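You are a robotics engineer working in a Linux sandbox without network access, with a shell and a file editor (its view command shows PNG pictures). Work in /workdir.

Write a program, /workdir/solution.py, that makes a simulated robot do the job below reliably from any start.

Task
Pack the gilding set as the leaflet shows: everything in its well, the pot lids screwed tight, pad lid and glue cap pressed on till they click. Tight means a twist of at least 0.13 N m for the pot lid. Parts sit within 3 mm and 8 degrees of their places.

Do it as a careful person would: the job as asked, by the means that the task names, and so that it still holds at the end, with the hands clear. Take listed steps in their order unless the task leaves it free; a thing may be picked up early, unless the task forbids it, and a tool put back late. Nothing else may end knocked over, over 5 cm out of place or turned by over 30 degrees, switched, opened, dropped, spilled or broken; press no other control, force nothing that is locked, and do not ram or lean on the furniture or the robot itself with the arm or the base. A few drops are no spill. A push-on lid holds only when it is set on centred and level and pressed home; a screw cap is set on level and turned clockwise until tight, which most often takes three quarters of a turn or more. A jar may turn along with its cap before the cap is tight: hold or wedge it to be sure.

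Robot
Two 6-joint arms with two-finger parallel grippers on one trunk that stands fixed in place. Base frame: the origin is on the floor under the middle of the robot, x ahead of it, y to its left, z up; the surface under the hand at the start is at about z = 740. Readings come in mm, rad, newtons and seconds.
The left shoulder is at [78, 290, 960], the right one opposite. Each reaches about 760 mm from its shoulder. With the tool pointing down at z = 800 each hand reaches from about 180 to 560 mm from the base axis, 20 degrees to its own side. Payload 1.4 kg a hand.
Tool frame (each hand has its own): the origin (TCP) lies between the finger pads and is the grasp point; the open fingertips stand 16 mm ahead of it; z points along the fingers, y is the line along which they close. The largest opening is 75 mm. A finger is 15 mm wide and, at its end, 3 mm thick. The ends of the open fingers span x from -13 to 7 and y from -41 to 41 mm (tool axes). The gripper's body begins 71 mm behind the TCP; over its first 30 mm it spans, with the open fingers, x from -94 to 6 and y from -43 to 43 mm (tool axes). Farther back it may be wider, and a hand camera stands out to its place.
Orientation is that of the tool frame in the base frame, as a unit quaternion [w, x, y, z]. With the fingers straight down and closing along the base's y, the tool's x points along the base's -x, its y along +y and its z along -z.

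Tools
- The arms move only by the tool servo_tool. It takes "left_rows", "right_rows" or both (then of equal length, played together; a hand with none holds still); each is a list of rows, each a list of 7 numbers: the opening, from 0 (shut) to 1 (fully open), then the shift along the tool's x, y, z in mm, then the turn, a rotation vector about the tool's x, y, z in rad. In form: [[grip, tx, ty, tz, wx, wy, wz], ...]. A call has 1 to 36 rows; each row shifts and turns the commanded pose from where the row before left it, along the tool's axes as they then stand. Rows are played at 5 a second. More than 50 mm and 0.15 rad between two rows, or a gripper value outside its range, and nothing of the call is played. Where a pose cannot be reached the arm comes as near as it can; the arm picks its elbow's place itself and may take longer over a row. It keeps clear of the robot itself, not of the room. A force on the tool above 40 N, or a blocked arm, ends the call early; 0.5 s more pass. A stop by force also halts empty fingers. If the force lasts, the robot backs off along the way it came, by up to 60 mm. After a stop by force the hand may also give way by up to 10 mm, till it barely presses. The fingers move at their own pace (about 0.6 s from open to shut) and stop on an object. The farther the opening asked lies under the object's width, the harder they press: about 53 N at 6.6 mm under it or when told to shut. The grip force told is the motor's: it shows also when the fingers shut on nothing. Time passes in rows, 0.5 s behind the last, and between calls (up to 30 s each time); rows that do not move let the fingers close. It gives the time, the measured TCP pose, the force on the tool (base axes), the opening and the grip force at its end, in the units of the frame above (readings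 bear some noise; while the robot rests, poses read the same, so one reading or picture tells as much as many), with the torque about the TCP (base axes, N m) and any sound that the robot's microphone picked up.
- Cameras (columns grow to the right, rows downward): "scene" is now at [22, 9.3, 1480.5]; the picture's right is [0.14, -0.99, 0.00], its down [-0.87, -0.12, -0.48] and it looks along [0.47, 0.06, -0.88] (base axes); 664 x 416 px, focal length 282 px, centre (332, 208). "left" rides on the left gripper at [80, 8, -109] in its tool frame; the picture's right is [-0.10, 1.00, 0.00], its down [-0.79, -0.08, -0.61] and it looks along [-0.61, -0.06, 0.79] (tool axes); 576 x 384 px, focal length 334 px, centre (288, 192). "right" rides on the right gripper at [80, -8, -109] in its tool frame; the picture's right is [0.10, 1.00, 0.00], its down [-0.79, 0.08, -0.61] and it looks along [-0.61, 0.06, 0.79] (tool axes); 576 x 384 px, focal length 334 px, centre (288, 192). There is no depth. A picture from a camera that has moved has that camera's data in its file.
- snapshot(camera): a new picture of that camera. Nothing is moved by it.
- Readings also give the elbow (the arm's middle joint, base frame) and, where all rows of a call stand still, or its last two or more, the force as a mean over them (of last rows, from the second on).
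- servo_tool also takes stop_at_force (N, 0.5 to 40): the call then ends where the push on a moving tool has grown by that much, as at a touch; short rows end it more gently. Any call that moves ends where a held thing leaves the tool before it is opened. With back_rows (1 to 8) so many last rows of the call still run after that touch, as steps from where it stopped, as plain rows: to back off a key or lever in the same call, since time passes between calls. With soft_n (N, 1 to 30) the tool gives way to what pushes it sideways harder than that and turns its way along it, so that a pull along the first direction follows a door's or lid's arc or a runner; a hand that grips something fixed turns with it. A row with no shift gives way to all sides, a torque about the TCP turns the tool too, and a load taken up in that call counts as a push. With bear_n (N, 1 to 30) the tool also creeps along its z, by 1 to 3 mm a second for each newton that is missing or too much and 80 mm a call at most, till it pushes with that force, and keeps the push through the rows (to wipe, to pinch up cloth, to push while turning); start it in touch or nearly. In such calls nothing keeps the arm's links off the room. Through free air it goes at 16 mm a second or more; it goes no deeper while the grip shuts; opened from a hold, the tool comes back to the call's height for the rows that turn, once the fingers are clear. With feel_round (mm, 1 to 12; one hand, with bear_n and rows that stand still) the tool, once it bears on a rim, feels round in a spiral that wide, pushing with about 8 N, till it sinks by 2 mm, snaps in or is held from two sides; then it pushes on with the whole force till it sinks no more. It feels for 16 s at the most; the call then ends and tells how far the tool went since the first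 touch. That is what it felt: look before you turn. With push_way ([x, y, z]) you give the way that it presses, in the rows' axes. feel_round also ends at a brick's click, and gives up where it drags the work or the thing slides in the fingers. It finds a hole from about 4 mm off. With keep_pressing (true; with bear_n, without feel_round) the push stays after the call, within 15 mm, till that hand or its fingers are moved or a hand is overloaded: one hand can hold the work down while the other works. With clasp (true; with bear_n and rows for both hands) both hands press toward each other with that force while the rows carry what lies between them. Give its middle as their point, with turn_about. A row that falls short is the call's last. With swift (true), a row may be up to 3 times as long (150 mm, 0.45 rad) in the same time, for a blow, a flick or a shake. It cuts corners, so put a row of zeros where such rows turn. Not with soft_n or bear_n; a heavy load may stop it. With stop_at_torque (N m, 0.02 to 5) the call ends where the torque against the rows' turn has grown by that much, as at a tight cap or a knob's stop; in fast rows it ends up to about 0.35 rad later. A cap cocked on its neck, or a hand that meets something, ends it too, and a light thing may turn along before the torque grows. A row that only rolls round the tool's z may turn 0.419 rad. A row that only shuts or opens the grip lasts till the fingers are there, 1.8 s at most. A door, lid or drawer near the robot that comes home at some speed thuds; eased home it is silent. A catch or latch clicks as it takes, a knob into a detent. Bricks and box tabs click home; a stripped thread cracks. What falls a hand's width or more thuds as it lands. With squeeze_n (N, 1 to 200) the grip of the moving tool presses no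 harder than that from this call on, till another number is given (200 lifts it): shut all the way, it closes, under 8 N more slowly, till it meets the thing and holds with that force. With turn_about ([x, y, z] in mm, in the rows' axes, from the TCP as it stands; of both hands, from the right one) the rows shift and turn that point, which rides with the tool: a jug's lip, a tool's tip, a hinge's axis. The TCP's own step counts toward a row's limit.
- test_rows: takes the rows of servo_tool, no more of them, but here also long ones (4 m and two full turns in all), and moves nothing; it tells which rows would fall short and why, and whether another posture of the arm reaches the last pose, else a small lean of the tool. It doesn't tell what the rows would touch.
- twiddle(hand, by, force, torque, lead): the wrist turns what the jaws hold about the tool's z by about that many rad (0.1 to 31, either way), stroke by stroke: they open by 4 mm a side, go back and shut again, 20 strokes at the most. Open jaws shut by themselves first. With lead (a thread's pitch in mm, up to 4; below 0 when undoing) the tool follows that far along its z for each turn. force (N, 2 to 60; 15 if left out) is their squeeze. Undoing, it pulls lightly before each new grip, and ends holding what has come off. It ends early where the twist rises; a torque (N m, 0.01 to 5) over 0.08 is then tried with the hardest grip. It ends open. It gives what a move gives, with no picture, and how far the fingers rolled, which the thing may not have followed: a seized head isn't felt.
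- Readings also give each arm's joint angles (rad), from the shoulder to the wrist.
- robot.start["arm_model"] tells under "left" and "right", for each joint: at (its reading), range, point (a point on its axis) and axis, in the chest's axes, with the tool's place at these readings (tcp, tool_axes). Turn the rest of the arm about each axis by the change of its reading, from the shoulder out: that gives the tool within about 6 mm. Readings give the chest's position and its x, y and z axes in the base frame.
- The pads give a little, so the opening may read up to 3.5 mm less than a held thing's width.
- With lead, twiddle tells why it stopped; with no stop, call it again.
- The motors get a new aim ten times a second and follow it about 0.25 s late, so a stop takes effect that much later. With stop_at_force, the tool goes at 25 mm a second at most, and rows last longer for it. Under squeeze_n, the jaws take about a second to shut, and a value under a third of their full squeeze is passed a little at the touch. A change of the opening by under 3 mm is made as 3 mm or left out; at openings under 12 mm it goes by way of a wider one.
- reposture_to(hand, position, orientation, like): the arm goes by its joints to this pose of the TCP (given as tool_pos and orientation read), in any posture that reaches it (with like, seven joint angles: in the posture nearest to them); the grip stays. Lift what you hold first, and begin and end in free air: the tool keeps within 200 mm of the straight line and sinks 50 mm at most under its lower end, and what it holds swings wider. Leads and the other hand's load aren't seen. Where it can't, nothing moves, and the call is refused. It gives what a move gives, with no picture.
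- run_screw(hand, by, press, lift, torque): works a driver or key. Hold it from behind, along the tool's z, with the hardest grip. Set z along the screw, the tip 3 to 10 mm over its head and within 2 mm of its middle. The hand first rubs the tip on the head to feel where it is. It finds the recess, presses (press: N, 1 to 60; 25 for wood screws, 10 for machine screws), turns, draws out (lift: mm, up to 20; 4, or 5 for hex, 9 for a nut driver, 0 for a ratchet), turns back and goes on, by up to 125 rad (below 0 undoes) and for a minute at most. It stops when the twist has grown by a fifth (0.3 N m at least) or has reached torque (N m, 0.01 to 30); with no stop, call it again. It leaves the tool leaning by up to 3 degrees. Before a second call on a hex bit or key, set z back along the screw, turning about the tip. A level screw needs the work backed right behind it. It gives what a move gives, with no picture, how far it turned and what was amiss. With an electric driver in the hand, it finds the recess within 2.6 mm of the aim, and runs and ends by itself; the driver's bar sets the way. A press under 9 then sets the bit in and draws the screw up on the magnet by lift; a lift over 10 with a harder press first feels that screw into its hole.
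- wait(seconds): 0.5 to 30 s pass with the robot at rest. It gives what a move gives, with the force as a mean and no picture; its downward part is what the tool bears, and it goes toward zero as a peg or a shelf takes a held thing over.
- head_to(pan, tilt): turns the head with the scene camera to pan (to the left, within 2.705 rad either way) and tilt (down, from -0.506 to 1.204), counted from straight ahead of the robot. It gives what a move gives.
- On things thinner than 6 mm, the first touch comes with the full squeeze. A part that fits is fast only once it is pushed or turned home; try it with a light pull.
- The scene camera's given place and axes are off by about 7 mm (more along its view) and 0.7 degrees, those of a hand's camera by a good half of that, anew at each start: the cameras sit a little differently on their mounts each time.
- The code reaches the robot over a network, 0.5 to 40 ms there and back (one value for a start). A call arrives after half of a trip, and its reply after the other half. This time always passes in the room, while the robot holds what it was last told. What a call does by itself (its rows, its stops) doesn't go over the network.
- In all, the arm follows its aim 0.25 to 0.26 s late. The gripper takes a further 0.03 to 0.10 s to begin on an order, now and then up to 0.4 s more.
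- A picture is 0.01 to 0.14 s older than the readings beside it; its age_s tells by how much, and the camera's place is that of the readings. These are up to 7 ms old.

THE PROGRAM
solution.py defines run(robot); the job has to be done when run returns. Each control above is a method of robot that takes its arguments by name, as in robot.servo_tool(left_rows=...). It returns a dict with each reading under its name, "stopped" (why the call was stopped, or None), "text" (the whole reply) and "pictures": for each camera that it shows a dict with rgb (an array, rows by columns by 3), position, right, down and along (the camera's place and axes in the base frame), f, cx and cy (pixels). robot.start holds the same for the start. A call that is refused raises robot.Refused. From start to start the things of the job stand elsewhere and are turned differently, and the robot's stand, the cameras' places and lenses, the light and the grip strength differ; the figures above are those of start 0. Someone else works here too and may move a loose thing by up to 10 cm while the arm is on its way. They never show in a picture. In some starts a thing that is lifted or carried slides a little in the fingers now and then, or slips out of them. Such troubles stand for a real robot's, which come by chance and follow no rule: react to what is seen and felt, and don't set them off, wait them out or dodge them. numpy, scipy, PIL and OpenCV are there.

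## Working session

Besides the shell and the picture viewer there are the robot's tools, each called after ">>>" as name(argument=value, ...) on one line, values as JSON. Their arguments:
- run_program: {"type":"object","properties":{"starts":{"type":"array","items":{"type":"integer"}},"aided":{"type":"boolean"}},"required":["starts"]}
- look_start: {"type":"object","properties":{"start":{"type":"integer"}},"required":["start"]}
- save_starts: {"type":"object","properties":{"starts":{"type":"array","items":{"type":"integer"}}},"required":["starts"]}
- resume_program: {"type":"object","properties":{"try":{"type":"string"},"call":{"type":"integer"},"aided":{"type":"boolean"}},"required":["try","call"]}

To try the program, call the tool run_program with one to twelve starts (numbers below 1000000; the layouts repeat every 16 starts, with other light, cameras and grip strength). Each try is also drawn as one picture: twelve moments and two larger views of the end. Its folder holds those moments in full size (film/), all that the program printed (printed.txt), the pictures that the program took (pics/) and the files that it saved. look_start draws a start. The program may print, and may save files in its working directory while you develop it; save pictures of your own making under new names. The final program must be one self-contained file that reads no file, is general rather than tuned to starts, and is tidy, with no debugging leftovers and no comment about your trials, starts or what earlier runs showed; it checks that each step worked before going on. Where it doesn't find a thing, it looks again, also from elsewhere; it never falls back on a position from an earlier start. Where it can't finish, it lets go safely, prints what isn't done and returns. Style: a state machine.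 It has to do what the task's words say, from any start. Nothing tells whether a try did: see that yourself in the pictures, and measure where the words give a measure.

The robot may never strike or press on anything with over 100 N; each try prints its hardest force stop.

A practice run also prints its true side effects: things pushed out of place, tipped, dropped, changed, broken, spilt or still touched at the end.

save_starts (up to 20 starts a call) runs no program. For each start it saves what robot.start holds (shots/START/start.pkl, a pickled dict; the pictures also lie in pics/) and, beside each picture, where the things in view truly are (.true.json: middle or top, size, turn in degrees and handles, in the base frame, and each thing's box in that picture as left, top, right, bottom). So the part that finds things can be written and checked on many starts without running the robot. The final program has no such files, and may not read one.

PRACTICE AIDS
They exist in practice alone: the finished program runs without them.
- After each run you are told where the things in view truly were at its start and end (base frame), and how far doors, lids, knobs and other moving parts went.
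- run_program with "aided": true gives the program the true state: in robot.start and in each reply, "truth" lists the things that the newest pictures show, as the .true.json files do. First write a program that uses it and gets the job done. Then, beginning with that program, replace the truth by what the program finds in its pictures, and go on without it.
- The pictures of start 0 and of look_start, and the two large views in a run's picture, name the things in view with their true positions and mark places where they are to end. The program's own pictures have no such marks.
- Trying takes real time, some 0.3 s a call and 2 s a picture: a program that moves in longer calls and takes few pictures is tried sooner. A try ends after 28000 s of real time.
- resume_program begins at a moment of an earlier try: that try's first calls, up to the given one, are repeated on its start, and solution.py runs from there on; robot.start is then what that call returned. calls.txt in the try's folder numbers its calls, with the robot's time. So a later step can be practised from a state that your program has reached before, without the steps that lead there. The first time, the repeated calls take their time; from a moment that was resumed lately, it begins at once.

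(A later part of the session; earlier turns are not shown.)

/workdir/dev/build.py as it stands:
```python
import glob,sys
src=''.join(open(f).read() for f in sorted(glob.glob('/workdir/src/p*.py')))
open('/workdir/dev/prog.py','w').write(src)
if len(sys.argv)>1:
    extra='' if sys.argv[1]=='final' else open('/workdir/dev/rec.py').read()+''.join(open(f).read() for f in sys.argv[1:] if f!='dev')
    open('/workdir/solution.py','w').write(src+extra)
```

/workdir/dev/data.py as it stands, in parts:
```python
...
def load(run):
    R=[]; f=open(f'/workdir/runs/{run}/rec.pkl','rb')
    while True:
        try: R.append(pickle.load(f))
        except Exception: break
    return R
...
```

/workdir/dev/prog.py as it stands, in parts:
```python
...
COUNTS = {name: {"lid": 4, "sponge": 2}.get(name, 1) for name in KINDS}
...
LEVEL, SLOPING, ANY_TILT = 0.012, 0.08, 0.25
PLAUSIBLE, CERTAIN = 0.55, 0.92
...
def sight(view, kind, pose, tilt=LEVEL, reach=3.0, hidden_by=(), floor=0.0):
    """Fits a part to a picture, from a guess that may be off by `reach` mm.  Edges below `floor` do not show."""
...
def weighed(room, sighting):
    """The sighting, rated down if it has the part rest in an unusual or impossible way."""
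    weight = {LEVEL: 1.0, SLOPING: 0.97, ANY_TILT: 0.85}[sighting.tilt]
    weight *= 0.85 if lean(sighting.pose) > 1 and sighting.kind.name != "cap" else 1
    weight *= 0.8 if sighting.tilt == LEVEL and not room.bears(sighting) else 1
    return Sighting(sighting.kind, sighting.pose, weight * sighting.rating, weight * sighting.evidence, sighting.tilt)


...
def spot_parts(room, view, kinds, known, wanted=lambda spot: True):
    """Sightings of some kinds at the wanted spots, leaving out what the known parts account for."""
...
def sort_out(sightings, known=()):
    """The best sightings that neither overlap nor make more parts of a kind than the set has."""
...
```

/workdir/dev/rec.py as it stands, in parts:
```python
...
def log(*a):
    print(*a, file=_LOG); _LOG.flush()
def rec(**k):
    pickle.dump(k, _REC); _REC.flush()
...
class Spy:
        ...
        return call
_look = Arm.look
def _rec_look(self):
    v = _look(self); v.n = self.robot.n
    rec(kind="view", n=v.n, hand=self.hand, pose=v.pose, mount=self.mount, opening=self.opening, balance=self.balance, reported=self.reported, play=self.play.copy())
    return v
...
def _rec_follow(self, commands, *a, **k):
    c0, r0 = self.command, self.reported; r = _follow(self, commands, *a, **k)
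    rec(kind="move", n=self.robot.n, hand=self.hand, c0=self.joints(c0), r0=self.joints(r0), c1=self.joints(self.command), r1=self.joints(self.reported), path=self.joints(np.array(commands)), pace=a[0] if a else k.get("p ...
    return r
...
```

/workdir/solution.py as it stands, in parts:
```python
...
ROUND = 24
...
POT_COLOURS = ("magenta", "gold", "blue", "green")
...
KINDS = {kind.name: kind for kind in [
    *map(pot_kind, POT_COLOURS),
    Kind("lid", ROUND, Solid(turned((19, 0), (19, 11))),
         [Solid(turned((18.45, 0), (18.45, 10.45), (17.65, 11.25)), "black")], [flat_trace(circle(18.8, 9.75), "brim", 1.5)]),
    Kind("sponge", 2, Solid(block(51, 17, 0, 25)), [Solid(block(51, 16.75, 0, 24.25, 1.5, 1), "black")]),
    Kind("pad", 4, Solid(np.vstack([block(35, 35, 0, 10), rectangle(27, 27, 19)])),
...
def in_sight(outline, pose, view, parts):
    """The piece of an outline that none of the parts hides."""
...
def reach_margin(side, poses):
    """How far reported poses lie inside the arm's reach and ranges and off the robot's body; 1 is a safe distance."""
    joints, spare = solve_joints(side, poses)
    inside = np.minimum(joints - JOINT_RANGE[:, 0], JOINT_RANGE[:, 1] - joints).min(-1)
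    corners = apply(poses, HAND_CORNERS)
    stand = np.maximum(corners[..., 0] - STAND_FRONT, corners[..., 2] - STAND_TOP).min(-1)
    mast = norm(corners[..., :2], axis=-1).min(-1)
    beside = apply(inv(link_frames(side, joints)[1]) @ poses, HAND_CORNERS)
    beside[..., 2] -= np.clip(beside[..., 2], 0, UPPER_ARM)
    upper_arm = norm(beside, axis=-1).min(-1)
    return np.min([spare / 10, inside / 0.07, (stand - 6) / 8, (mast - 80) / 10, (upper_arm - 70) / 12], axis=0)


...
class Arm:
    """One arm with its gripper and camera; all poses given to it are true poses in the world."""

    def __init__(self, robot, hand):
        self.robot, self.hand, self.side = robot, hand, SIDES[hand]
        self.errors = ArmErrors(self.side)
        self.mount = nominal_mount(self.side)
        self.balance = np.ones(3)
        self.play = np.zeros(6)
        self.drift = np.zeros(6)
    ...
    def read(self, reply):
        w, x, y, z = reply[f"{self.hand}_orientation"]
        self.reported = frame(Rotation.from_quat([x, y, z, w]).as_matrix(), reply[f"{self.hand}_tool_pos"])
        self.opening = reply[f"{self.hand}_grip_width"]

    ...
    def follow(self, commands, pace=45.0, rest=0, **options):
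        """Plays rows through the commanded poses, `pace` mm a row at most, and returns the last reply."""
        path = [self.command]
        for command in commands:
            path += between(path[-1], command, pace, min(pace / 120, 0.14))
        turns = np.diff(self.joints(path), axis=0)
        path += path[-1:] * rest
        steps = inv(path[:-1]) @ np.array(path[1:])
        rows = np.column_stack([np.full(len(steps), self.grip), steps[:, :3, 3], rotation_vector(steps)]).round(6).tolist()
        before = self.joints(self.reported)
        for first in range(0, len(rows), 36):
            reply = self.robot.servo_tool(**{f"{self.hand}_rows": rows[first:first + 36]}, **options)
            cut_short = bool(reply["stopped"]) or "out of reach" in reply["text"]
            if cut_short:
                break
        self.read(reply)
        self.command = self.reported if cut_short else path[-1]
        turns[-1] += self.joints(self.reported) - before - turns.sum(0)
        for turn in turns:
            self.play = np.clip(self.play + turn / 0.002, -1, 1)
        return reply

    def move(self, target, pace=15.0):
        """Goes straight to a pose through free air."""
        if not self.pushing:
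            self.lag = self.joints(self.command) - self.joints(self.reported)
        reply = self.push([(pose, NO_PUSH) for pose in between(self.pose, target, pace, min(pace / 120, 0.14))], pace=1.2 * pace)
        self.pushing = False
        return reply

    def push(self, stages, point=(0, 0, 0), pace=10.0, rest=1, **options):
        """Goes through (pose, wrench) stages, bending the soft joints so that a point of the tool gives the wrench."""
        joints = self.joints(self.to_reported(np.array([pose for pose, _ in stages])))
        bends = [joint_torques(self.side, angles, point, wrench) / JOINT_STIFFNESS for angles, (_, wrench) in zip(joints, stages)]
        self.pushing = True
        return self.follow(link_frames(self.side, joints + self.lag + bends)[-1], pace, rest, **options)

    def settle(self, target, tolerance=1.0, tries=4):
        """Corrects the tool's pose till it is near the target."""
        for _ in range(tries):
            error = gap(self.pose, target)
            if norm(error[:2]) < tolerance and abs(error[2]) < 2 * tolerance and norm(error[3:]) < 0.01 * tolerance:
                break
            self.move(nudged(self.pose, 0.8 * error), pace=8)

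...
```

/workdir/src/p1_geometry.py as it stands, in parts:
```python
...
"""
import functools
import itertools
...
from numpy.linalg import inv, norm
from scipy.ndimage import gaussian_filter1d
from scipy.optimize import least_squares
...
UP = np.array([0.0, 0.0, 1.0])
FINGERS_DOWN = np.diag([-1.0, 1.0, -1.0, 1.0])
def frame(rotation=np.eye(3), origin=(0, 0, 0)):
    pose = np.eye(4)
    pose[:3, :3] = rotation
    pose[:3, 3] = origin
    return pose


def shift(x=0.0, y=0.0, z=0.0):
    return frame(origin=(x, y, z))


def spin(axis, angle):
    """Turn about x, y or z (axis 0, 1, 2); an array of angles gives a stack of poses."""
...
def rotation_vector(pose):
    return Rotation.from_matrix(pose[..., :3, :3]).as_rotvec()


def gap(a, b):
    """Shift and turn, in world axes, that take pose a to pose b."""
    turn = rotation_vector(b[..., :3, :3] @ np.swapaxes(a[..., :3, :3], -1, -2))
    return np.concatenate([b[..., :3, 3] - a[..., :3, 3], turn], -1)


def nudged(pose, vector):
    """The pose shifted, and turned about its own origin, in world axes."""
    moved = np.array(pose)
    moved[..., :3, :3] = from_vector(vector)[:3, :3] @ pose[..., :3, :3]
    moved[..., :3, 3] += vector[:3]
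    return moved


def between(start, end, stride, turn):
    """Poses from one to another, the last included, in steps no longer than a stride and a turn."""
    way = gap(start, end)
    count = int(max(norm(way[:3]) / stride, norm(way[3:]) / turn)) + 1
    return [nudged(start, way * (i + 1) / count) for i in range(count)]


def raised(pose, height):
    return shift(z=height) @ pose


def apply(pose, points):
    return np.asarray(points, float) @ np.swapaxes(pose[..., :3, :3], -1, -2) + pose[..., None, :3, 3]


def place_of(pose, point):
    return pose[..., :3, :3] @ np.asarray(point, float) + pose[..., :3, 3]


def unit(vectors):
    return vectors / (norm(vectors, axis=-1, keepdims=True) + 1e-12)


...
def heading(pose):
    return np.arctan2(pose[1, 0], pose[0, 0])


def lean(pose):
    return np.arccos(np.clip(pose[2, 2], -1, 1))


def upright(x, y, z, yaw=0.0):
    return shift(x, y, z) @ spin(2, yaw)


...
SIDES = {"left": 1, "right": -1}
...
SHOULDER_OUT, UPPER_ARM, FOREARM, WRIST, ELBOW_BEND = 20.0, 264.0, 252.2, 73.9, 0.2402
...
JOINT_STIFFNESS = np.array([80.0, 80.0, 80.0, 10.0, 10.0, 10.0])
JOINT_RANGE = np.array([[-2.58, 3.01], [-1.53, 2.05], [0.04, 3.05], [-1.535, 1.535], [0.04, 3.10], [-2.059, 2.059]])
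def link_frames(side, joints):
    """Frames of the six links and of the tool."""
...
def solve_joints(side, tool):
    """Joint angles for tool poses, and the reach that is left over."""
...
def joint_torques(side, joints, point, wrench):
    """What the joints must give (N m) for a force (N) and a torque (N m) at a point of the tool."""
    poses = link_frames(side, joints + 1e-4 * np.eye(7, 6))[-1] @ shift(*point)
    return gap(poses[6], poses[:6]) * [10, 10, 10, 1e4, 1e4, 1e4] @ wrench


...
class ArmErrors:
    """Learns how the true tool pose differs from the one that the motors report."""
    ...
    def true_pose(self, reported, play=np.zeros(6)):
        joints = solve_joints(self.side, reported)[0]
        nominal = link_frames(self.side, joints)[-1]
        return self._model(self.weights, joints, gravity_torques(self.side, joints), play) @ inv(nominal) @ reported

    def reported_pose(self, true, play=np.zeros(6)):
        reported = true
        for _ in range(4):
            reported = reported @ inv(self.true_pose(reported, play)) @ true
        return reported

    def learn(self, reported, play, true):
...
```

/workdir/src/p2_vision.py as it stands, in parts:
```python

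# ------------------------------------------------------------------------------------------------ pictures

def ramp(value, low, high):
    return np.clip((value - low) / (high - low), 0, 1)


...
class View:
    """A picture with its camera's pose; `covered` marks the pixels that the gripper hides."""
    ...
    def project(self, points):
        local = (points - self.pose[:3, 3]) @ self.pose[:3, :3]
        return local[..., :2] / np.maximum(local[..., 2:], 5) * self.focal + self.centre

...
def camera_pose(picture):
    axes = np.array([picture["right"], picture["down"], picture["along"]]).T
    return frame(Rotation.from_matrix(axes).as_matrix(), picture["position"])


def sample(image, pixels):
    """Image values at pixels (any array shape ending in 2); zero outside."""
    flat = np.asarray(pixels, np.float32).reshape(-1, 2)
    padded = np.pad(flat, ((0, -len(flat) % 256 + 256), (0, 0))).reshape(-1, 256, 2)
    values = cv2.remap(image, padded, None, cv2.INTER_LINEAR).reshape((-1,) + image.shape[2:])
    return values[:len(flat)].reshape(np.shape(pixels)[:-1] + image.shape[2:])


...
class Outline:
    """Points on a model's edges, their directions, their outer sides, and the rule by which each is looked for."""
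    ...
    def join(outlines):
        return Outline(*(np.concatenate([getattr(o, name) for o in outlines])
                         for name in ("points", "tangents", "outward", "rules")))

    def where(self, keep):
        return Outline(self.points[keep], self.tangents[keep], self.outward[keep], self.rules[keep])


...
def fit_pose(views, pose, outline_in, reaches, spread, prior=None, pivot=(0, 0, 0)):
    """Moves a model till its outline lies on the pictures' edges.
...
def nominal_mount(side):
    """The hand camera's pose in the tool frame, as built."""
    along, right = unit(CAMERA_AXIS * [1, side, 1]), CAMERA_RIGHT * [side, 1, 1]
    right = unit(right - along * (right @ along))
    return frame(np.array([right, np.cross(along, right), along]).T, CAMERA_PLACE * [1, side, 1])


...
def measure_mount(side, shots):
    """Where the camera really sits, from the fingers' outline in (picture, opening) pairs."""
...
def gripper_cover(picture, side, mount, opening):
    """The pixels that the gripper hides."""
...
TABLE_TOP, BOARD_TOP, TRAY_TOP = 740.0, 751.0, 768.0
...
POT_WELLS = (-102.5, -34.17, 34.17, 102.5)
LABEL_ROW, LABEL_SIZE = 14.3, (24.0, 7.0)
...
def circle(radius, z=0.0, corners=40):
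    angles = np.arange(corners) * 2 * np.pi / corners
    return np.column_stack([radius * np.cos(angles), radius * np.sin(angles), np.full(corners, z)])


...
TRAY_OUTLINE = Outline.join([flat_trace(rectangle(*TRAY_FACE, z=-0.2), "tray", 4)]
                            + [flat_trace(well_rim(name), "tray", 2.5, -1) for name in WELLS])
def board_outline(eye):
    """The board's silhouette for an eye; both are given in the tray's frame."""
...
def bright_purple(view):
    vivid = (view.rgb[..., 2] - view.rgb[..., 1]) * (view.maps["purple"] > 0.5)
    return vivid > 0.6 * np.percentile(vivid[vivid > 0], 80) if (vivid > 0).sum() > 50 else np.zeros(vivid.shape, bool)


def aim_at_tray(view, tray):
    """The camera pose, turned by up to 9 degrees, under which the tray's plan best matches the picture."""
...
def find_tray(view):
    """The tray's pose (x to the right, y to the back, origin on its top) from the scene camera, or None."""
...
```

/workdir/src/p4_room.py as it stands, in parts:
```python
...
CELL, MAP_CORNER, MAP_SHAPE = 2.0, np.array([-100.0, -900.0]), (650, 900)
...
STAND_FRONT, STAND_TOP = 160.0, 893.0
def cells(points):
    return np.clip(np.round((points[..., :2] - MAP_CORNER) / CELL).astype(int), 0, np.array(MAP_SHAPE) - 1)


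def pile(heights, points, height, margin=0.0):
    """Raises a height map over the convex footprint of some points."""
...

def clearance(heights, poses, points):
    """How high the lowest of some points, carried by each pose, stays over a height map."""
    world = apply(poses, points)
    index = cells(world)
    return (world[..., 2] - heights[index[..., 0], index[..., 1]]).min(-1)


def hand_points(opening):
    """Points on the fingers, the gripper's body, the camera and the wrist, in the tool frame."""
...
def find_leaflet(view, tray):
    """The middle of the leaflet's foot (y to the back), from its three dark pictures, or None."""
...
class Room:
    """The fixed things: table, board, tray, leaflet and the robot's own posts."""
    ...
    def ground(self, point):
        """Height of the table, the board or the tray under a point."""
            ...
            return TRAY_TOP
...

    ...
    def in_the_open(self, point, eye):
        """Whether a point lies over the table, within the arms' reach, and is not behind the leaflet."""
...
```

```bash
cd /workdir && cat > src/p5_arm.py <<'E'


# ------------------------------------------------------------------------------------------------- the arms

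FULL_OPENING = 75.0
NO_PUSH = np.zeros(6)
NO_LOAD = np.zeros((0, 3))
TRAY_COLOUR = np.array([135.0, 92.0, 167.0])
HAND_CORNERS = np.array([*itertools.product([-96, 8], [-60, 60], [-57, -95]), *itertools.product([108], [-28, 28], [-98, -140]),
                         (0, -40, 16), (0, 40, 16), (-44, 0, -166)], float)
ARCH = np.array([0, -1.0, 0, 1.0, 0, 0])  # the joints' way of raising the hand without tilting it
HEADROOM = 12.0


class Mishap(Exception):
    """Something did not go as it should."""


def reach_margin(side, poses):
    """How far reported poses lie inside the arm's reach and ranges and off the robot's body; 1 is a safe distance."""
    joints, spare = solve_joints(side, poses)
    inside = np.minimum(joints - JOINT_RANGE[:, 0], JOINT_RANGE[:, 1] - joints).min(-1)
    corners = apply(poses, HAND_CORNERS)
    stand = np.maximum(corners[..., 0] - STAND_FRONT, corners[..., 2] - STAND_TOP).min(-1)
    mast = norm(corners[..., :2], axis=-1).min(-1)
    beside = apply(inv(link_frames(side, joints)[1]) @ poses, HAND_CORNERS)
    beside[..., 2] -= np.clip(beside[..., 2], 0, UPPER_ARM)
    upper_arm = norm(beside, axis=-1).min(-1)
    return np.min([spare / 10, inside / 0.07, (stand - 6) / 8, (mast - 80) / 10, (upper_arm - 70) / 12], axis=0)


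def white_balance(view):
    return TRAY_COLOUR / np.median(view.rgb[bright_purple(view)], axis=0)


def wrench(force=(0, 0, 0), torque=(0, 0, 0)):
    return np.array([*force, *torque], float)


class Arm:
    """One arm with its gripper and camera; all poses given to it are true poses in the world."""

    def __init__(self, robot, hand):
        self.robot, self.hand, self.side = robot, hand, SIDES[hand]
        self.errors = ArmErrors(self.side)
        self.mount = nominal_mount(self.side)
        self.balance = np.ones(3)
        self.play = np.zeros(6)   # on which side of its backlash each joint lies
        self.drift = np.zeros(6)  # what the latest look at the tray adds to the learnt errors
        self.lag = np.zeros(6)    # by how much the joints trail their command in free air
        self.pushing = False
        self.read(robot.start)
        self.command = self.reported
        self.grip = min(self.opening, FULL_OPENING)
        self.reported_mount = inv(self.reported) @ camera_pose(robot.start["pictures"][hand])

    def read(self, reply):
        w, x, y, z = reply[f"{self.hand}_orientation"]
        self.reported = frame(Rotation.from_quat([x, y, z, w]).as_matrix(), reply[f"{self.hand}_tool_pos"])
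        self.opening = reply[f"{self.hand}_grip_width"]
        self.torque = np.array(reply[f"{self.hand}_wrist_torque"])

    @property
    def pose(self):
        return nudged(self.errors.true_pose(self.reported, self.play), self.drift)

    def to_reported(self, pose):
        return self.errors.reported_pose(nudged(pose, -self.drift), self.play)

    def margin(self, poses):
        return reach_margin(self.side, poses @ inv(self.errors.true_pose(poses)) @ poses)

    def joints(self, reported):
        return solve_joints(self.side, np.asarray(reported))[0]

    def follow(self, commands, pace=45.0, rest=0, **options):
        """Plays rows through the commanded poses, `pace` mm a row at most, and returns the last reply."""
        path = [self.command]
        for command in commands:
            path += between(path[-1], command, pace, min(pace / 120, 0.14))
        turns = np.diff(self.joints(path), axis=0)
        path += path[-1:] * rest
        steps = inv(path[:-1]) @ np.array(path[1:])
        grip = np.full(len(steps), self.grip / FULL_OPENING)
        rows = np.column_stack([grip, steps[:, :3, 3], rotation_vector(steps)]).round(6).tolist()
        before = self.joints(self.reported)
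        for first in range(0, len(rows), 36):
            reply = self.robot.servo_tool(**{f"{self.hand}_rows": rows[first:first + 36]}, **options)
            trouble = reply["stopped"] or ("out of reach" in reply["text"] and "a pose was out of reach")
            if trouble:
                break
        self.read(reply)
        self.command = self.reported if trouble else path[-1]
        turns[-1] += self.joints(self.reported) - before - turns.sum(0)
        for turn in turns:
            self.play = np.clip(self.play + turn / 0.002, -1, 1)
        if trouble and not ("stop_at_torque" in options and "torque" in trouble):
            raise Mishap(trouble)
        return reply

    def move(self, target, pace=15.0):
        """Goes straight to a pose through free air."""
        if not self.pushing:
            self.lag = self.joints(self.command) - self.joints(self.reported)
        self.push([(pose, NO_PUSH) for pose in between(self.pose, target, pace, min(pace / 120, 0.14))], pace=1.2 * pace)
        self.pushing = False

    def push(self, stages, point=(0, 0, 0), pace=10.0, rest=1, **options):
        """Goes through (pose, wrench) stages, bending the soft joints so that a point of the tool gives the wrench."""
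        joints = self.joints(self.to_reported(np.array([pose for pose, _ in stages])))
        bends = [joint_torques(self.side, angles, point, load) / JOINT_STIFFNESS for angles, (_, load) in zip(joints, stages)]
        self.pushing = True
        return self.follow(link_frames(self.side, joints + self.lag + bends)[-1], pace, rest, **options)

    def settle(self, target, tolerance=1.0, tries=4):
        """Corrects the tool's pose till it is near the target."""
        for _ in range(tries):
            error = gap(self.pose, target)
            if norm(error[:2]) < tolerance and abs(error[2]) < 1.5 * tolerance and norm(error[3:]) < 0.012 * tolerance:
                break
            self.move(nudged(self.pose, 0.8 * error), pace=8)
        if norm(gap(self.pose, target)[:3]) > tolerance + 6:
            raise Mishap("the hand does not get to its place")

    def outer_points(self, load):
        return np.vstack([hand_points(self.opening), hand_points(self.grip), load])

    def hover(self, pose, heights, load=NO_LOAD, least=10.0):
        """The lowest pose over a given one from which the hand can travel on."""
        poses = np.array([raised(pose, height) for height in np.arange(least, 130, 4)])
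        return poses[np.argmax(clearance(widened(heights, 12), poses, self.outer_points(load)) > HEADROOM + 2)]

    def arch(self, start, end, heights, load):
        """Joint angles along a way that rises just enough to clear the height map, or None."""
        line, lifts = np.linspace(start, end, 60), np.arange(0, 0.65, 0.025)
        poses = link_frames(self.side, np.clip(line[:, None] + lifts[:, None] * ARCH, *(JOINT_RANGE + [0.02, -0.02]).T))[-1]
        free = clearance(widened(heights, 12), self.errors.true_pose(poses), self.outer_points(load)) > HEADROOM
        free &= reach_margin(self.side, poses) > 0
        needed = maximum_filter1d(free.argmax(1), 9)
        if not free[np.arange(60), needed].all():
            return None
        lift = np.max(lifts[needed] - 0.012 * abs(np.arange(60) - np.arange(60)[:, None]), axis=1)
        top = np.clip(line + lift[:, None] * ARCH, *(JOINT_RANGE + [0.02, -0.02]).T)
        return np.vstack([np.linspace(start, top[0], 20), top, np.linspace(top[-1], end, 20)])

    def travel(self, target, heights, load=NO_LOAD, pace=36.0):
        """Goes joint by joint to a pose, clear of the height map with the hand and its load."""
        self.drift, self.pushing = np.zeros(6), False
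        start, end = self.joints([self.command, self.to_reported(target)])
        ways = [self.arch(start, end, heights, load)]
        if ways[0] is None:
            middle = [(start[0] + end[0]) / 2, 0.2, 1.6, 1.2, np.pi / 2, (start[5] + end[5]) / 2]
            ways = [self.arch(start, middle, heights, load), self.arch(middle, end, heights, load)]
        if any(way is None for way in ways):
            raise Mishap("no clear way")
        joints = np.vstack(ways)
        path = link_frames(self.side, joints)[-1]
        steps = gap(path[:-1], path[1:])
        run = np.append(0, np.cumsum(np.maximum(norm(steps[:, :3], axis=1) / pace, norm(steps[:, 3:], axis=1) / 0.13)))
        share = np.linspace(0, 1, int(1.3 * run[-1]) + 3)[1:]
        marks = run[-1] * (share - 0.3 * np.sin(2 * np.pi * share) / (2 * np.pi))
        self.follow(link_frames(self.side, np.column_stack([np.interp(marks, run, angles) for angles in joints.T]))[-1], rest=1)
        if norm(gap(self.pose, target)[:3]) > 30:
            self.command = self.reported
            raise Mishap("the hand did not arrive")

    def set_grip(self, opening, squeeze=200):
        self.grip = float(np.clip(opening, 0, FULL_OPENING))
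        self.follow([self.command], rest=3 if squeeze < 200 else 1, squeeze_n=squeeze)

    def snapshot(self):
        picture = self.robot.snapshot(camera=self.hand)["pictures"][self.hand]
        self.reported = camera_pose(picture) @ inv(self.reported_mount)
        self.last_picture = picture
        return picture

    def look(self):
        return self.view_of(self.snapshot())

    def view_of(self, picture):
        return View(picture, self.pose @ self.mount, self.balance, gripper_cover(picture, self.side, self.mount, self.opening))

    def usable(self, poses, heights):
        """Those of the poses that the hand can travel to."""
        poses = poses[clearance(widened(heights, 12), poses, hand_points(FULL_OPENING)) > HEADROOM + 4]
        return poses[self.margin(poses) > 2]

    def viewpoints(self, target, distance, heights, dip=0.3):
        """Tool poses from which the camera sees a point `dip` beyond its picture's middle."""
        yaw, pitch, bank = np.meshgrid(np.radians(np.arange(-180, 180, 15)), np.radians(np.arange(-40, 31, 10)),
                                       np.radians([-15, 0, 15]))
        poses = spin(2, yaw.ravel()) @ spin(1, pitch.ravel()) @ spin(0, bank.ravel()) @ FINGERS_DOWN
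        poses[:, :3, 3] = target - place_of(poses, place_of(self.mount, distance * unit(np.array([0, -dip, 1]))))
        return self.usable(poses, heights)

    def coverage(self, poses, points):
        """How well the camera would show each point from each tool pose, with the fingers shut (0 to 1)."""
        picture = self.last_picture
        free = (~gripper_cover(picture, self.side, self.mount, 0)).astype(np.float32)
        free = cv2.erode(free, np.ones((61, 61)), borderValue=0)
        cameras = poses @ self.mount
        local = apply(inv(cameras), points)
        pixels = local[..., :2] / np.maximum(local[..., 2:], 5) * picture["f"] + [picture["cx"], picture["cy"]]
        distance = norm(local, axis=-1)
        slant = np.arccos((cameras[:, None, 2, 3] - points[:, 2]) / distance)
        shown = free[np.clip(pixels[..., 1], 0, free.shape[0] - 1).astype(int), np.clip(pixels[..., 0], 0, free.shape[1] - 1).astype(int)]
        return shown * ramp(distance, 500, 310) * (0.4 + 0.6 * ramp(slant, 0.25, 0.5)) * ramp(slant, 1.15, 0.9)
E
cat > src/p6_planning.py <<'E'


# ---------------------------------------------------------------------------------------------------- planning

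YAWS = spin(2, np.arange(24) * np.pi / 12)
PITCHES = np.radians([-68, -60, -52, -45, -38, -30, -20, -10, 0, 10, 20, 30, 38, 45, 52, 60, 68])
REACH_IN, LET_GO = 15.0, 7.0  # how much wider than a part the fingers open
TRANSFER_COST = 2.5


def pad_depth(kind):
    """How far along the tool's z a part is held."""
    return 13.0 if kind.name == "cap" else 11.0


def grip_pose(kind, pitch, height):
    """The tool in a part's frame, closing along y, with the lowest corner of its fingertips at a height."""
    depth = pad_depth(kind)
    return shift(z=height + (16 - depth) * np.cos(pitch) + 6 * abs(np.sin(pitch))) @ spin(1, pitch) @ FINGERS_DOWN @ shift(z=-depth)


def squared_up(part):
    """A round part's pose, turned about its axis till its x is level; any other part's pose as it is."""
    if part.kind.symmetry != ROUND or lean(part.pose) < 0.1:
        return part.pose
    axis = part.pose[:3, 2]
    level = unit(np.cross(UP, axis))
    return frame(np.array([level, np.cross(axis, level), axis]).T, part.pose[:3, 3])


@dataclass
class Transfer:
    """One carry: the arm, its pose in the part's frame, and where the part is put."""
    arm: Arm
    grasp: np.ndarray
    target: np.ndarray
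    final: bool


class Planner:
    """Finds the cheapest chain of carries that takes a part to its goal, setting it down between them if need be."""

    def __init__(self, arms, room, heights, part, random, whim):
        self.arms, self.room, self.part, self.random, self.whim = arms, room, part, random, whim
        self.heights, self.roomy = heights, widened(heights, 6)
        kind = part.kind
        self.styles = np.array([grip_pose(kind, pitch, height) for height in kind.grip_heights for pitch in PITCHES])
        self.style_costs = np.repeat(np.arange(len(kind.grip_heights)) * 0.4, len(PITCHES))
        self.faces = np.arange(0, 24, {ROUND: 1, 2: 12}.get(kind.symmetry, 6))

    def costs(self, poses, opening, least=0.5):
        """What it costs each arm to hold the part at tool poses; endless where it can't."""
        points = hand_points(opening)
        clear = clearance(self.heights, poses, points) > least
        chosen = poses[clear]
        common = (np.arccos(-chosen[:, 2, 2]) / 0.7) ** 2 + 1.5 * ramp(clearance(self.roomy, chosen, points), least, least - 4)
        costs = np.full((len(self.arms),) + clear.shape, np.inf)
        for index, arm in enumerate(self.arms):
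            if len(chosen):
                margin = np.minimum(arm.margin(chosen), arm.margin(raised(chosen, 50)))
                costs[index][clear] = np.where(margin > 1, common + 1.5 * ramp(margin, 3.5, 1), np.inf)
        return costs + self.whim * self.random.random(costs.shape)

    def free_spots(self):
        """Places on the board where the part can be set down."""
        around = widened(self.heights, 44)
        spots = [place_of(self.room.board, (u, v, 0)) for v in (-120, -85, -20, 45, 110) for u in np.arange(-330, 331, 30)]
        spots = [spot for spot in spots if around[tuple(cells(spot))] <= BOARD_TOP]
        wishes = itertools.product((360, 430), (-260, -170, -60, 40, 140, 250))
        chosen = {int(np.argmin([norm(spot[:2] - wish) for spot in spots])) for wish in wishes if spots}
        return np.array([upright(*spots[index], heading(self.room.tray)) for index in chosen]).reshape(-1, 4, 4)

    def plan(self, goal):
        """The first carry of the cheapest chain, or None."""
        kind, faces = self.part.kind, self.faces
        turned_faces = (np.arange(24)[:, None] + faces) % 24
        grasps = YAWS[faces, None] @ self.styles
        picks = self.costs(squared_up(self.part) @ grasps, kind.width + REACH_IN) + self.style_costs     # arm, face, style
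        allowed = np.arange(0, 24, 24 // kind.symmetry)
        at_goal = 1.5 * self.costs(goal @ YAWS[:, None] @ self.styles, kind.width + LET_GO, 0.3)[:, turned_faces[allowed]]
        direct = picks[:, None] + at_goal                                                                  # arm, turn, face, style
        arm, turn, face, style = np.unravel_index(direct.argmin(), direct.shape)
        best = Transfer(self.arms[arm], grasps[face, style], goal @ YAWS[allowed[turn]], True)
        spots = self.free_spots() if direct.min() > picks.min() + at_goal.min() + TRANSFER_COST or not np.isfinite(direct.min()) else ()
        if len(spots):
            at_spots = self.costs(spots[:, None, None] @ YAWS[:, None] @ self.styles, kind.width + REACH_IN)[:, :, turned_faces]
            onward = at_goal.min(1)
            for _ in range(2):
                from_spots = (at_spots + (onward + self.style_costs)[:, None, None]).min((0, 3, 4)) + TRANSFER_COST
                by_spots = at_spots + from_spots[:, :, None, None]                                        # arm, spot, turn, face, style
                onward = np.minimum(onward, by_spots.min((1, 2)))
            chains = picks[:, None, None] + by_spots
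            if chains.min() < direct.min():
                arm, spot, turn, face, style = np.unravel_index(chains.argmin(), chains.shape)
                return Transfer(self.arms[arm], grasps[face, style], spots[spot] @ YAWS[turn], False)
        return best if np.isfinite(direct.min()) else None


def plan_strokes(arms, heights, lid):
    """The arm, and its poses from the start to the end of the best clockwise stroke about a lid, or None."""
    kind, best = KINDS["lid"], None
    turns = np.radians(np.arange(400, -400, -10))
    for arm, pitch in itertools.product(arms, np.radians([0, -10, -20, -30, -38])):
        poses = lid @ spin(2, turns) @ grip_pose(kind, pitch, 4.5)
        good = (arm.margin(poses) > 1.3) & (clearance(heights, poses, hand_points(kind.width + 12)) > 0.5)
        good[1:] &= abs(np.diff(arm.joints(poses), axis=0)).max(1) < 0.6
        for fine, run in itertools.groupby(range(len(turns)), good.__getitem__):
            run = list(run)
            rating = min(len(run), 17) + 6 * pitch + 0.02 * len(run)
            if fine and len(run) > 3 and (best is None or rating > best[0]):
                spare = max(len(run) - 17, 0) // 2
                best = rating, arm, poses[run[spare:spare + 17]]
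    return best and best[1:]
E
python - <<'E'
p='/workdir/src/p4_room.py'; s=open(p).read()
s=s.replace('''def clearance(''','''def widened(heights, margin):
    size = 2 * round(margin / CELL) + 1
    return cv2.dilate(heights, cv2.getStructuringElement(cv2.MORPH_ELLIPSE, (size, size)))


def clearance(''')
open(p,'w').write(s)
p='/workdir/src/p1_geometry.py'; s=open(p).read()
s=s.replace('import gaussian_filter1d','import gaussian_filter1d, maximum_filter1d').replace('import functools','import enum\nimport functools')
open(p,'w').write(s)
E
cat > src/p7_bench.py <<'E'


# ------------------------------------------------------------------------------------------------- the bench

TALLEST_PART = 66.0


class Bench:
    """What is known of the room and the parts, and the ways of looking at them."""

    def __init__(self, robot):
        self.robot = robot
        self.arms = [Arm(robot, hand) for hand in SIDES]
        self.unparked = list(self.arms)
        self.room = None
        self.parts = []
        self.random = np.random.default_rng(0)

    def heights(self, but=()):
        """The height map of the room and the parts; while parts are unknown, they may be anywhere."""
        if self.room is None:
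            return np.full(MAP_SHAPE, BOARD_TOP + TALLEST_PART, np.float32)
        heights = self.room.heights.copy()
        for part in self.parts:
            if part not in but:
                pile(heights, part.corners, part.corners[:, 2].max(), 1.5)
        return heights

    def blind_heights(self):
        return np.maximum(self.heights(), BOARD_TOP + TALLEST_PART)

    def use(self, arm):
        """Makes room for one arm, or for none, by parking the others."""
        for other in [other for other in self.unparked if other is not arm]:
            other.travel(shift(270, 480 * other.side, 1000) @ FINGERS_DOWN, self.heights())
            self.unparked.remove(other)
        self.unparked = [arm] if arm else []
        return arm

    def find_room(self, pan, tilt):
        """Looks for the tray and the leaflet with the head's camera."""
        self.use(None)
        self.robot.head_to(pan=pan, tilt=tilt)
        picture = self.robot.snapshot(camera="scene")["pictures"]["scene"]
        view = View(picture, camera_pose(picture))
        seen = find_tray(view)
        if seen is None:
            return False
        tray = upright(*seen[:2, 3], TRAY_TOP, heading(seen))
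        leaflet = find_leaflet(View(picture, tray @ inv(seen) @ view.pose, white_balance(view)), tray)
        self.room = Room(tray, leaflet)
        return leaflet is not None

    def place_camera(self, arm, view, outline, reaches, spread, enough):
        """Corrects a view's pose by the fixed edges in it; tells whether enough of them were found."""
        tray = self.room.tray
        outline = in_sight(outline, tray, view, self.parts)
        fit = fit_pose([view], tray, lambda *_: outline, reaches, spread, pivot=place_of(inv(tray), arm.pose[:3, 3]))
        if fit.share < 0.6 or fit.count < enough:
            return False
        view.pose = tray @ inv(fit.pose) @ view.pose
        return True

    def calibrate(self, arm):
        """Measures the hand camera's mount, its colours and the arm's errors; returns the views of the tray."""
        heights = self.blind_heights() + 15
        poses = np.concatenate([self.use(arm).viewpoints(place_of(self.room.tray, (u, v, 0)), 250, heights + 10, 0.2)
                                for u in (-70, 0, 70) for v in (-20, 30)])
        joints = arm.joints(poses)
        order = [np.argmin(norm(joints - joints.mean(0), axis=1))]
        arm.travel(poses[order[0]], heights)
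        shots = []
        for opening in (25, 50, FULL_OPENING):
            arm.set_grip(opening)
            shots.append((arm.snapshot(), arm.opening))
        arm.mount, share = measure_mount(arm.side, shots)
        arm.balance = white_balance(arm.view_of(shots[-1][0]))
        views = []
        while len(views) < 9 and len(order) < 15:
            arm.travel(poses[order[-1]], heights)
            view, rough = arm.look(), len(views) < 4
            if rough:
                view.pose = aim_at_tray(view, self.room.tray)
            reaches, spread = ((16, 10, 6, 3, 2, 1.5), [15] * 3 + [0.05] * 3) if rough else ((10, 6, 3, 2, 1.5), [3] * 3 + [0.01] * 3)
            if self.place_camera(arm, view, TRAY_OUTLINE, reaches, spread, 120):
                arm.errors.learn(arm.reported, arm.play, view.pose @ inv(arm.mount))
                views.append(view)
            order.append(np.argmax(norm((joints[:, None] - joints[order]) * [2, 2, 2, 1, 1, 0.6], axis=2).min(1)))
        return views

    def label_colours(self, views):
        """The colour of the label at each pot's well."""
        labels = apply(self.room.tray, [(u + along, LABEL_ROW, 0) for u in POT_WELLS for along in (-7, 0, 7)])
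        votes = np.array([sum(sample(view.maps[colour] * view.open, view.project(labels)) for view in views).reshape(4, 3).sum(1)
                          for colour in POT_COLOURS])
        order = max(itertools.permutations(range(4)), key=lambda order: votes[order, range(4)].sum())
        return [POT_COLOURS[index] for index in order]

    def look(self, arm, with_board=True):
        """A new view from a hand, its pose and the arm's corrected by the tray and the board."""
        view = arm.look()
        outline = TRAY_OUTLINE
        if with_board:
            outline = Outline.join([outline, board_outline(place_of(inv(self.room.tray), view.pose[:3, 3]))])
        view.placed = self.place_camera(arm, view, outline, (12, 6, 3, 2, 1.5), [2] * 3 + [0.007] * 3, 25 if with_board else 50)
        if view.placed:
            arm.drift = gap(arm.errors.true_pose(arm.reported, arm.play), view.pose @ inv(arm.mount))
        return view

    def missing_kinds(self, parts):
        return [kind for name, kind in KINDS.items() if sum(part.kind is kind for part in parts) < COUNTS[name]]

    def survey(self, arm, points, most, on_tray):
        """Looks at some points of the table from several sides and returns the parts that it sights there anew."""
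        heights = self.blind_heights()
        low, high = points.min(0) - [230, 170, 0], points.max(0) + [40, 170, 0]
        x, y, z, yaw, pitch, bank = self.random.uniform([*low[:2], 840, -2.6, -0.6, -0.3], [*high[:2], 1010, 2.6, 0.6, 0.3], (5000, 6)).T
        poses = spin(2, yaw) @ spin(1, pitch) @ spin(0, bank) @ FINGERS_DOWN
        poses[:, :3, 3] = np.column_stack([x, y, z])
        poses = self.use(arm).usable(poses, heights)
        coverage, need, sightings = arm.coverage(poses, points), np.ones(len(points)), []
        arm.set_grip(0)
        for _ in range(most if len(poses) else 0):
            best = np.argmax(coverage @ need)
            need *= 1 - 0.7 * coverage[best]
            arm.travel(poses[best], heights)
            known = self.parts + [sighting for sighting in sort_out(sightings, self.parts) if sighting.rating > CERTAIN]
            sightings += spot_parts(self.room, self.look(arm), self.missing_kinds(known), known,
                                    lambda spot: on_tray or self.room.ground(spot) < TRAY_TOP)
            if not self.missing_kinds(self.parts + [sighting for sighting in sort_out(sightings, self.parts) if sighting.rating > CERTAIN]):
                break
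        return sightings

    def table_points(self, arm):
        """Points over the half of the table that is on an arm's side."""
        points = np.array([place_of(self.room.board, (-arm.side * u, v, 0)) for u in range(-20, 500, 30) for v in range(-215, 260, 30)])
        return np.array([point for point in points if self.room.in_the_open(point, point + 500 * UP)])

    def go_and_see(self, part, slant, avoid=(), along=None):
        """Looks at a part from close by, at a slant, from a side not yet tried and along an axis if one is given."""
        heights, choices = self.heights(), []
        for arm, distance in itertools.product(self.arms, (185, 250)):
            poses = arm.viewpoints(part.middle, distance, heights, 0.25)
            eyes = (poses @ arm.mount)[:, :3, 3]
            ways = unit(eyes - part.middle)
            sight_lines = np.linspace(part.middle + 45 * ways, eyes, 20, axis=1)
            costs = (3 * abs(np.arccos(ways[:, 2]) - slant) + abs(poses[:, 2, 1]) + (distance > 200) + 0.4 * (arm not in self.unparked)
                     + 2 * (clearance(widened(heights, 10), np.eye(4), sight_lines) < 12) + abs(part.middle[1] - 300 * arm.side) / 400
                     + sum(2 * ramp(ways @ way, 0.75, 1) for way in avoid))
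            if along is not None:
                costs += 3 * (1 - abs(ways @ along))
            choices += zip(costs, itertools.repeat(arm), poses)
        if not choices:
            raise Mishap(f"the {part.kind.name} can't be looked at")
        _, arm, pose = min(choices, key=lambda choice: choice[0])
        self.use(arm).grip = FULL_OPENING
        arm.travel(pose, heights)
        return self.look(arm)

    def others(self, part):
        return [other for other in self.parts if other is not part and norm(other.middle - part.middle) < 160]

    def follow_part(self, view, part, reach, tilt):
        """Fits a known part to a new view."""
        floor = TRAY_TOP if self.room.ground(part.middle) == TRAY_TOP else 0
        starts = [part.pose] + [shift(*offset) @ part.pose for offset in circle(0.6 * reach, corners=4 if reach > 3 else 0)]
        return max((sight(view, part.kind, pose, tilt, min(reach, 4), self.others(part), floor) for pose in starts),
                   key=lambda sighting: sighting.evidence)

    def find_again(self, view, part):
        """The best sighting of a part near its known place, or else anywhere in the view."""
        others = [other for other in self.parts if other is not part]
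        sloping = 0.1 < lean(part.pose) < 1.3
        sightings = [weighed(self.room, self.follow_part(view, part, 6, SLOPING if sloping else LEVEL))]
        sightings += spot_parts(self.room, view, [part.kind], others, lambda spot: norm(spot - part.middle) < 170)
        sightings = [sighting for sighting in sightings if all(norm(sighting.middle - other.middle) > 20 for other in others)]
        if not sightings:
            return None
        best = max(sightings, key=lambda sighting: sighting.evidence)
        loose = weighed(self.room, self.follow_part(view, best, 3, ANY_TILT)) if best.rating < CERTAIN else best
        best = max(best, loose, key=lambda sighting: sighting.evidence)
        return best if best.rating > PLAUSIBLE else None
E
python - <<'E'
p='/workdir/src/p2_vision.py'; s=open(p).read()
s=s.replace("angles = np.arange(corners) * 2 * np.pi / corners\n","angles = np.linspace(0, 2 * np.pi, corners, endpoint=False)\n")
open(p,'w').write(s)
p='/workdir/src/p7_bench.py'; s=open(p).read()
s=s.replace("return [other for other in self.parts if other is not part and norm(other.middle - part.middle) < 160]","return [other for other in self.parts if other is not part and 5 < norm(other.middle - part.middle) < 160]")
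open(p,'w').write(s)
E
rm src/p9_job.py; cat > dev/x_s2.py <<'E'
def run(robot):
    robot = Spy(robot); b = Bench(robot)
    log("room", b.find_room(0.1, 1.0), b.room.tray[:3, 3]); rec(kind="room", tray=b.room.tray, leaflet=b.room.leaflet, start_truth=robot.start.get("truth"))
    S = []; V = []
    for arm in b.arms:
        t = time.time(); v = b.calibrate(arm); V += v; log("cal", len(v), time.time() - t)
        n = robot.n; t = time.time(); S += b.survey(arm, b.table_points(arm), 7, False); log("survey", time.time() - t)
        rec(kind="survey", n=[k for k in VIEWS if k > n])
    log(b.label_colours(V))
    b.parts = sort_out(S); log([(p.kind.name, round(p.rating, 2)) for p in b.parts], "missing", [k.name for k in b.missing_kinds(b.parts)])
    for p in sorted(b.parts, key=lambda p: -p.middle[1]):
        try:
            t = time.time(); v = b.go_and_see(p, .95, along=p.pose[:3, 2]) if p.kind.name == "cap" else b.go_and_see(p, .6)
            s = b.find_again(v, p); rec(kind="inspect", n=v.n, name=p.kind.name, before=p.pose, after=s and s.pose, rating=s and s.rating, cam=v.pose)
            if s: p.pose = s.pose
            log("inspect", p.kind.name, v.n, v.placed, s and round(s.rating, 2), round(time.time() - t, 1))
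        except Mishap as e: log("MISHAP", p.kind.name, e)
    b.use(None)
    pickle.dump(dict(tray=b.room.tray, leaflet=b.room.leaflet, parts=[(p.kind.name, p.pose) for p in b.parts], arms=[dict(weights=a.errors.weights, samples=a.errors.samples, mount=a.mount, balance=a.balance) for a in b.arms]), open("state.pkl", "wb"))
E
python - <<'E'
p='/workdir/dev/rec.py'; s=open(p).read()
s=s.replace("v = _look(self); v.n = self.robot.n\n","v = _look(self); v.n = self.robot.n; VIEWS.append(v.n)\n").replace("_look = Arm.look","VIEWS = []\n_look = Arm.look")
s=s.replace('''    rec(kind="move", n=self.robot.n,''','''    rec(kind="move", F=r[self.hand + "_ft_force"], T=r[self.hand + "_wrist_torque"], n=self.robot.n,''')
open(p,'w').write(s)
E
python dev/build.py dev/x_s2.py; python -c "import ast;ast.parse(open('solution.py').read())"
```

```text
(no output)
```

>>> run_program(starts=[8], aided=true)

```text
start 8: the program ran to its end; ended at 278 s after 126 calls; force stops 0; side effects: none; picture: runs/020_start8/film.png
truly, at the start (base frame, mm): magenta flake pot middle [302.0, 140.0, 766.0], turned -59.0 degrees; gold flake pot middle [337.0, 467.0, 766.0], turned 173.0 degrees; blue flake pot middle [519.0, 544.0, 755.0], turned 5.0 degrees; green flake pot middle [263.0, 317.0, 766.0], turned -4.0 degrees; set sponge middle [302.0, -247.0, 752.0], turned 86.0 degrees; set sponge middle [339.0, -170.0, 763.0], turned 178.0 degrees; felt glue pad middle [549.0, -206.0, 760.0], turned 44.0 degrees; new star stamp middle [297.0, -185.0, 772.0], turned -90.0 degrees; new heart stamp middle [397.0, -185.0, 772.0], turned -90.0 degrees; tacky glue dropper middle [293.0, 16.0, 781.0], turned 152.0 degrees; stubby dusting brush middle [411.0, -246.0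, 771.0], turned -41.0 degrees; pot lid middle [280.0, 502.0, 756.0], turned -92.0 degrees; pot lid middle [290.0, 400.0, 756.0], turned 50.0 degrees; pot lid middle [428.0, 490.0, 756.0], turned 170.0 degrees; pot lid middle [575.0, 450.0, 745.0], turned -98.0 degrees; glue pad lid middle [425.0, -113.0, 757.0], turned 34.0 degrees
truly, at the end (base frame, mm): magenta flake pot middle [302.0, 140.0, 766.0], turned -59.0 degrees; gold flake pot middle [337.0, 467.0, 766.0], turned 173.0 degrees; blue flake pot middle [519.0, 544.0, 755.0], turned 5.0 degrees; green flake pot middle [263.0, 317.0, 766.0], turned -4.0 degrees; set sponge middle [302.0, -247.0, 752.0], turned 86.0 degrees; set sponge middle [339.0, -170.0, 763.0], turned 178.0 degrees; felt glue pad middle [549.0, -206.0, 760.0], turned 44.0 degrees; new star stamp middle [297.0, -185.0, 772.0], turned -90.0 degrees; new heart stamp middle [397.0, -185.0, 772.0], turned -90.0 degrees; tacky glue dropper middle [293.0, 16.0, 781.0], turned 152.0 degrees; stubby dusting brush middle [411.0, -246.0, 771.0], turned -41.0 degrees; pot lid middle [280.0, 502.0, 756.0], turned -92.0 degrees; pot lid middle [290.0, 400.0, 756.0], turned 50.0 degrees; pot lid middle [428.0, 490.0, 756.0], turned 170.0 degrees; pot lid middle [575.0, 450.0, 745.0], turned -98.0 degrees; glue pad lid middle [425.0, -113.0, 757.0], turned 34.0 degrees
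```

```bash
cd /workdir; cut -c1-420 runs/020_start8/log.txt; cat dev/data.py | sed -n 10,35p | head -5 >/dev/null
```

```text
room True [437.79 169.48 768.  ]
cal 9 58.5914568901062
survey 47.19902682304382
cal 9 57.05210542678833
survey 50.91206192970276
['magenta', 'gold', 'blue', 'green']
[('gold pot', np.float64(1.27)), ('blue pot', np.float64(1.23)), ('star', np.float64(1.12)), ('heart', np.float64(1.09)), ('sponge', np.float64(1.07)), ('green pot', np.float64(1.07)), ('brush', np.float64(1.07)), ('lid', np.float64(1.06)), ('sponge', np.float64(1.06)), ('pad', np.float64(1.02)), ('magenta pot', np.float64(1.02)), ('pad lid', np.float64(1.0)), ('lid', np.float64(0.97)), ('lid', np.float64(0.95)), ('c
inspect blue pot 94 True 1.05 9.1
inspect lid 96 True 1.02 5.9
inspect lid 98 True 0.95 5.8
inspect gold pot 100 True 0.79 3.8
inspect lid 102 True 0.91 4.1
inspect lid 104 True None 4.3
inspect green pot 106 True 0.84 3.6
inspect magenta pot 108 True 1.02 4.1
inspect cap 110 True 0.99 6.3
inspect pad lid 113 True 0.97 10.8
inspect sponge 115 True 1.09 5.9
inspect heart 117 True 1.1 5.6
inspect star 119 True 0.99 2.7
inspect pad 121 False 0.9 4.6
inspect brush 123 True 1.06 3.7
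inspect sponge 125 True 1.1 4.2
```

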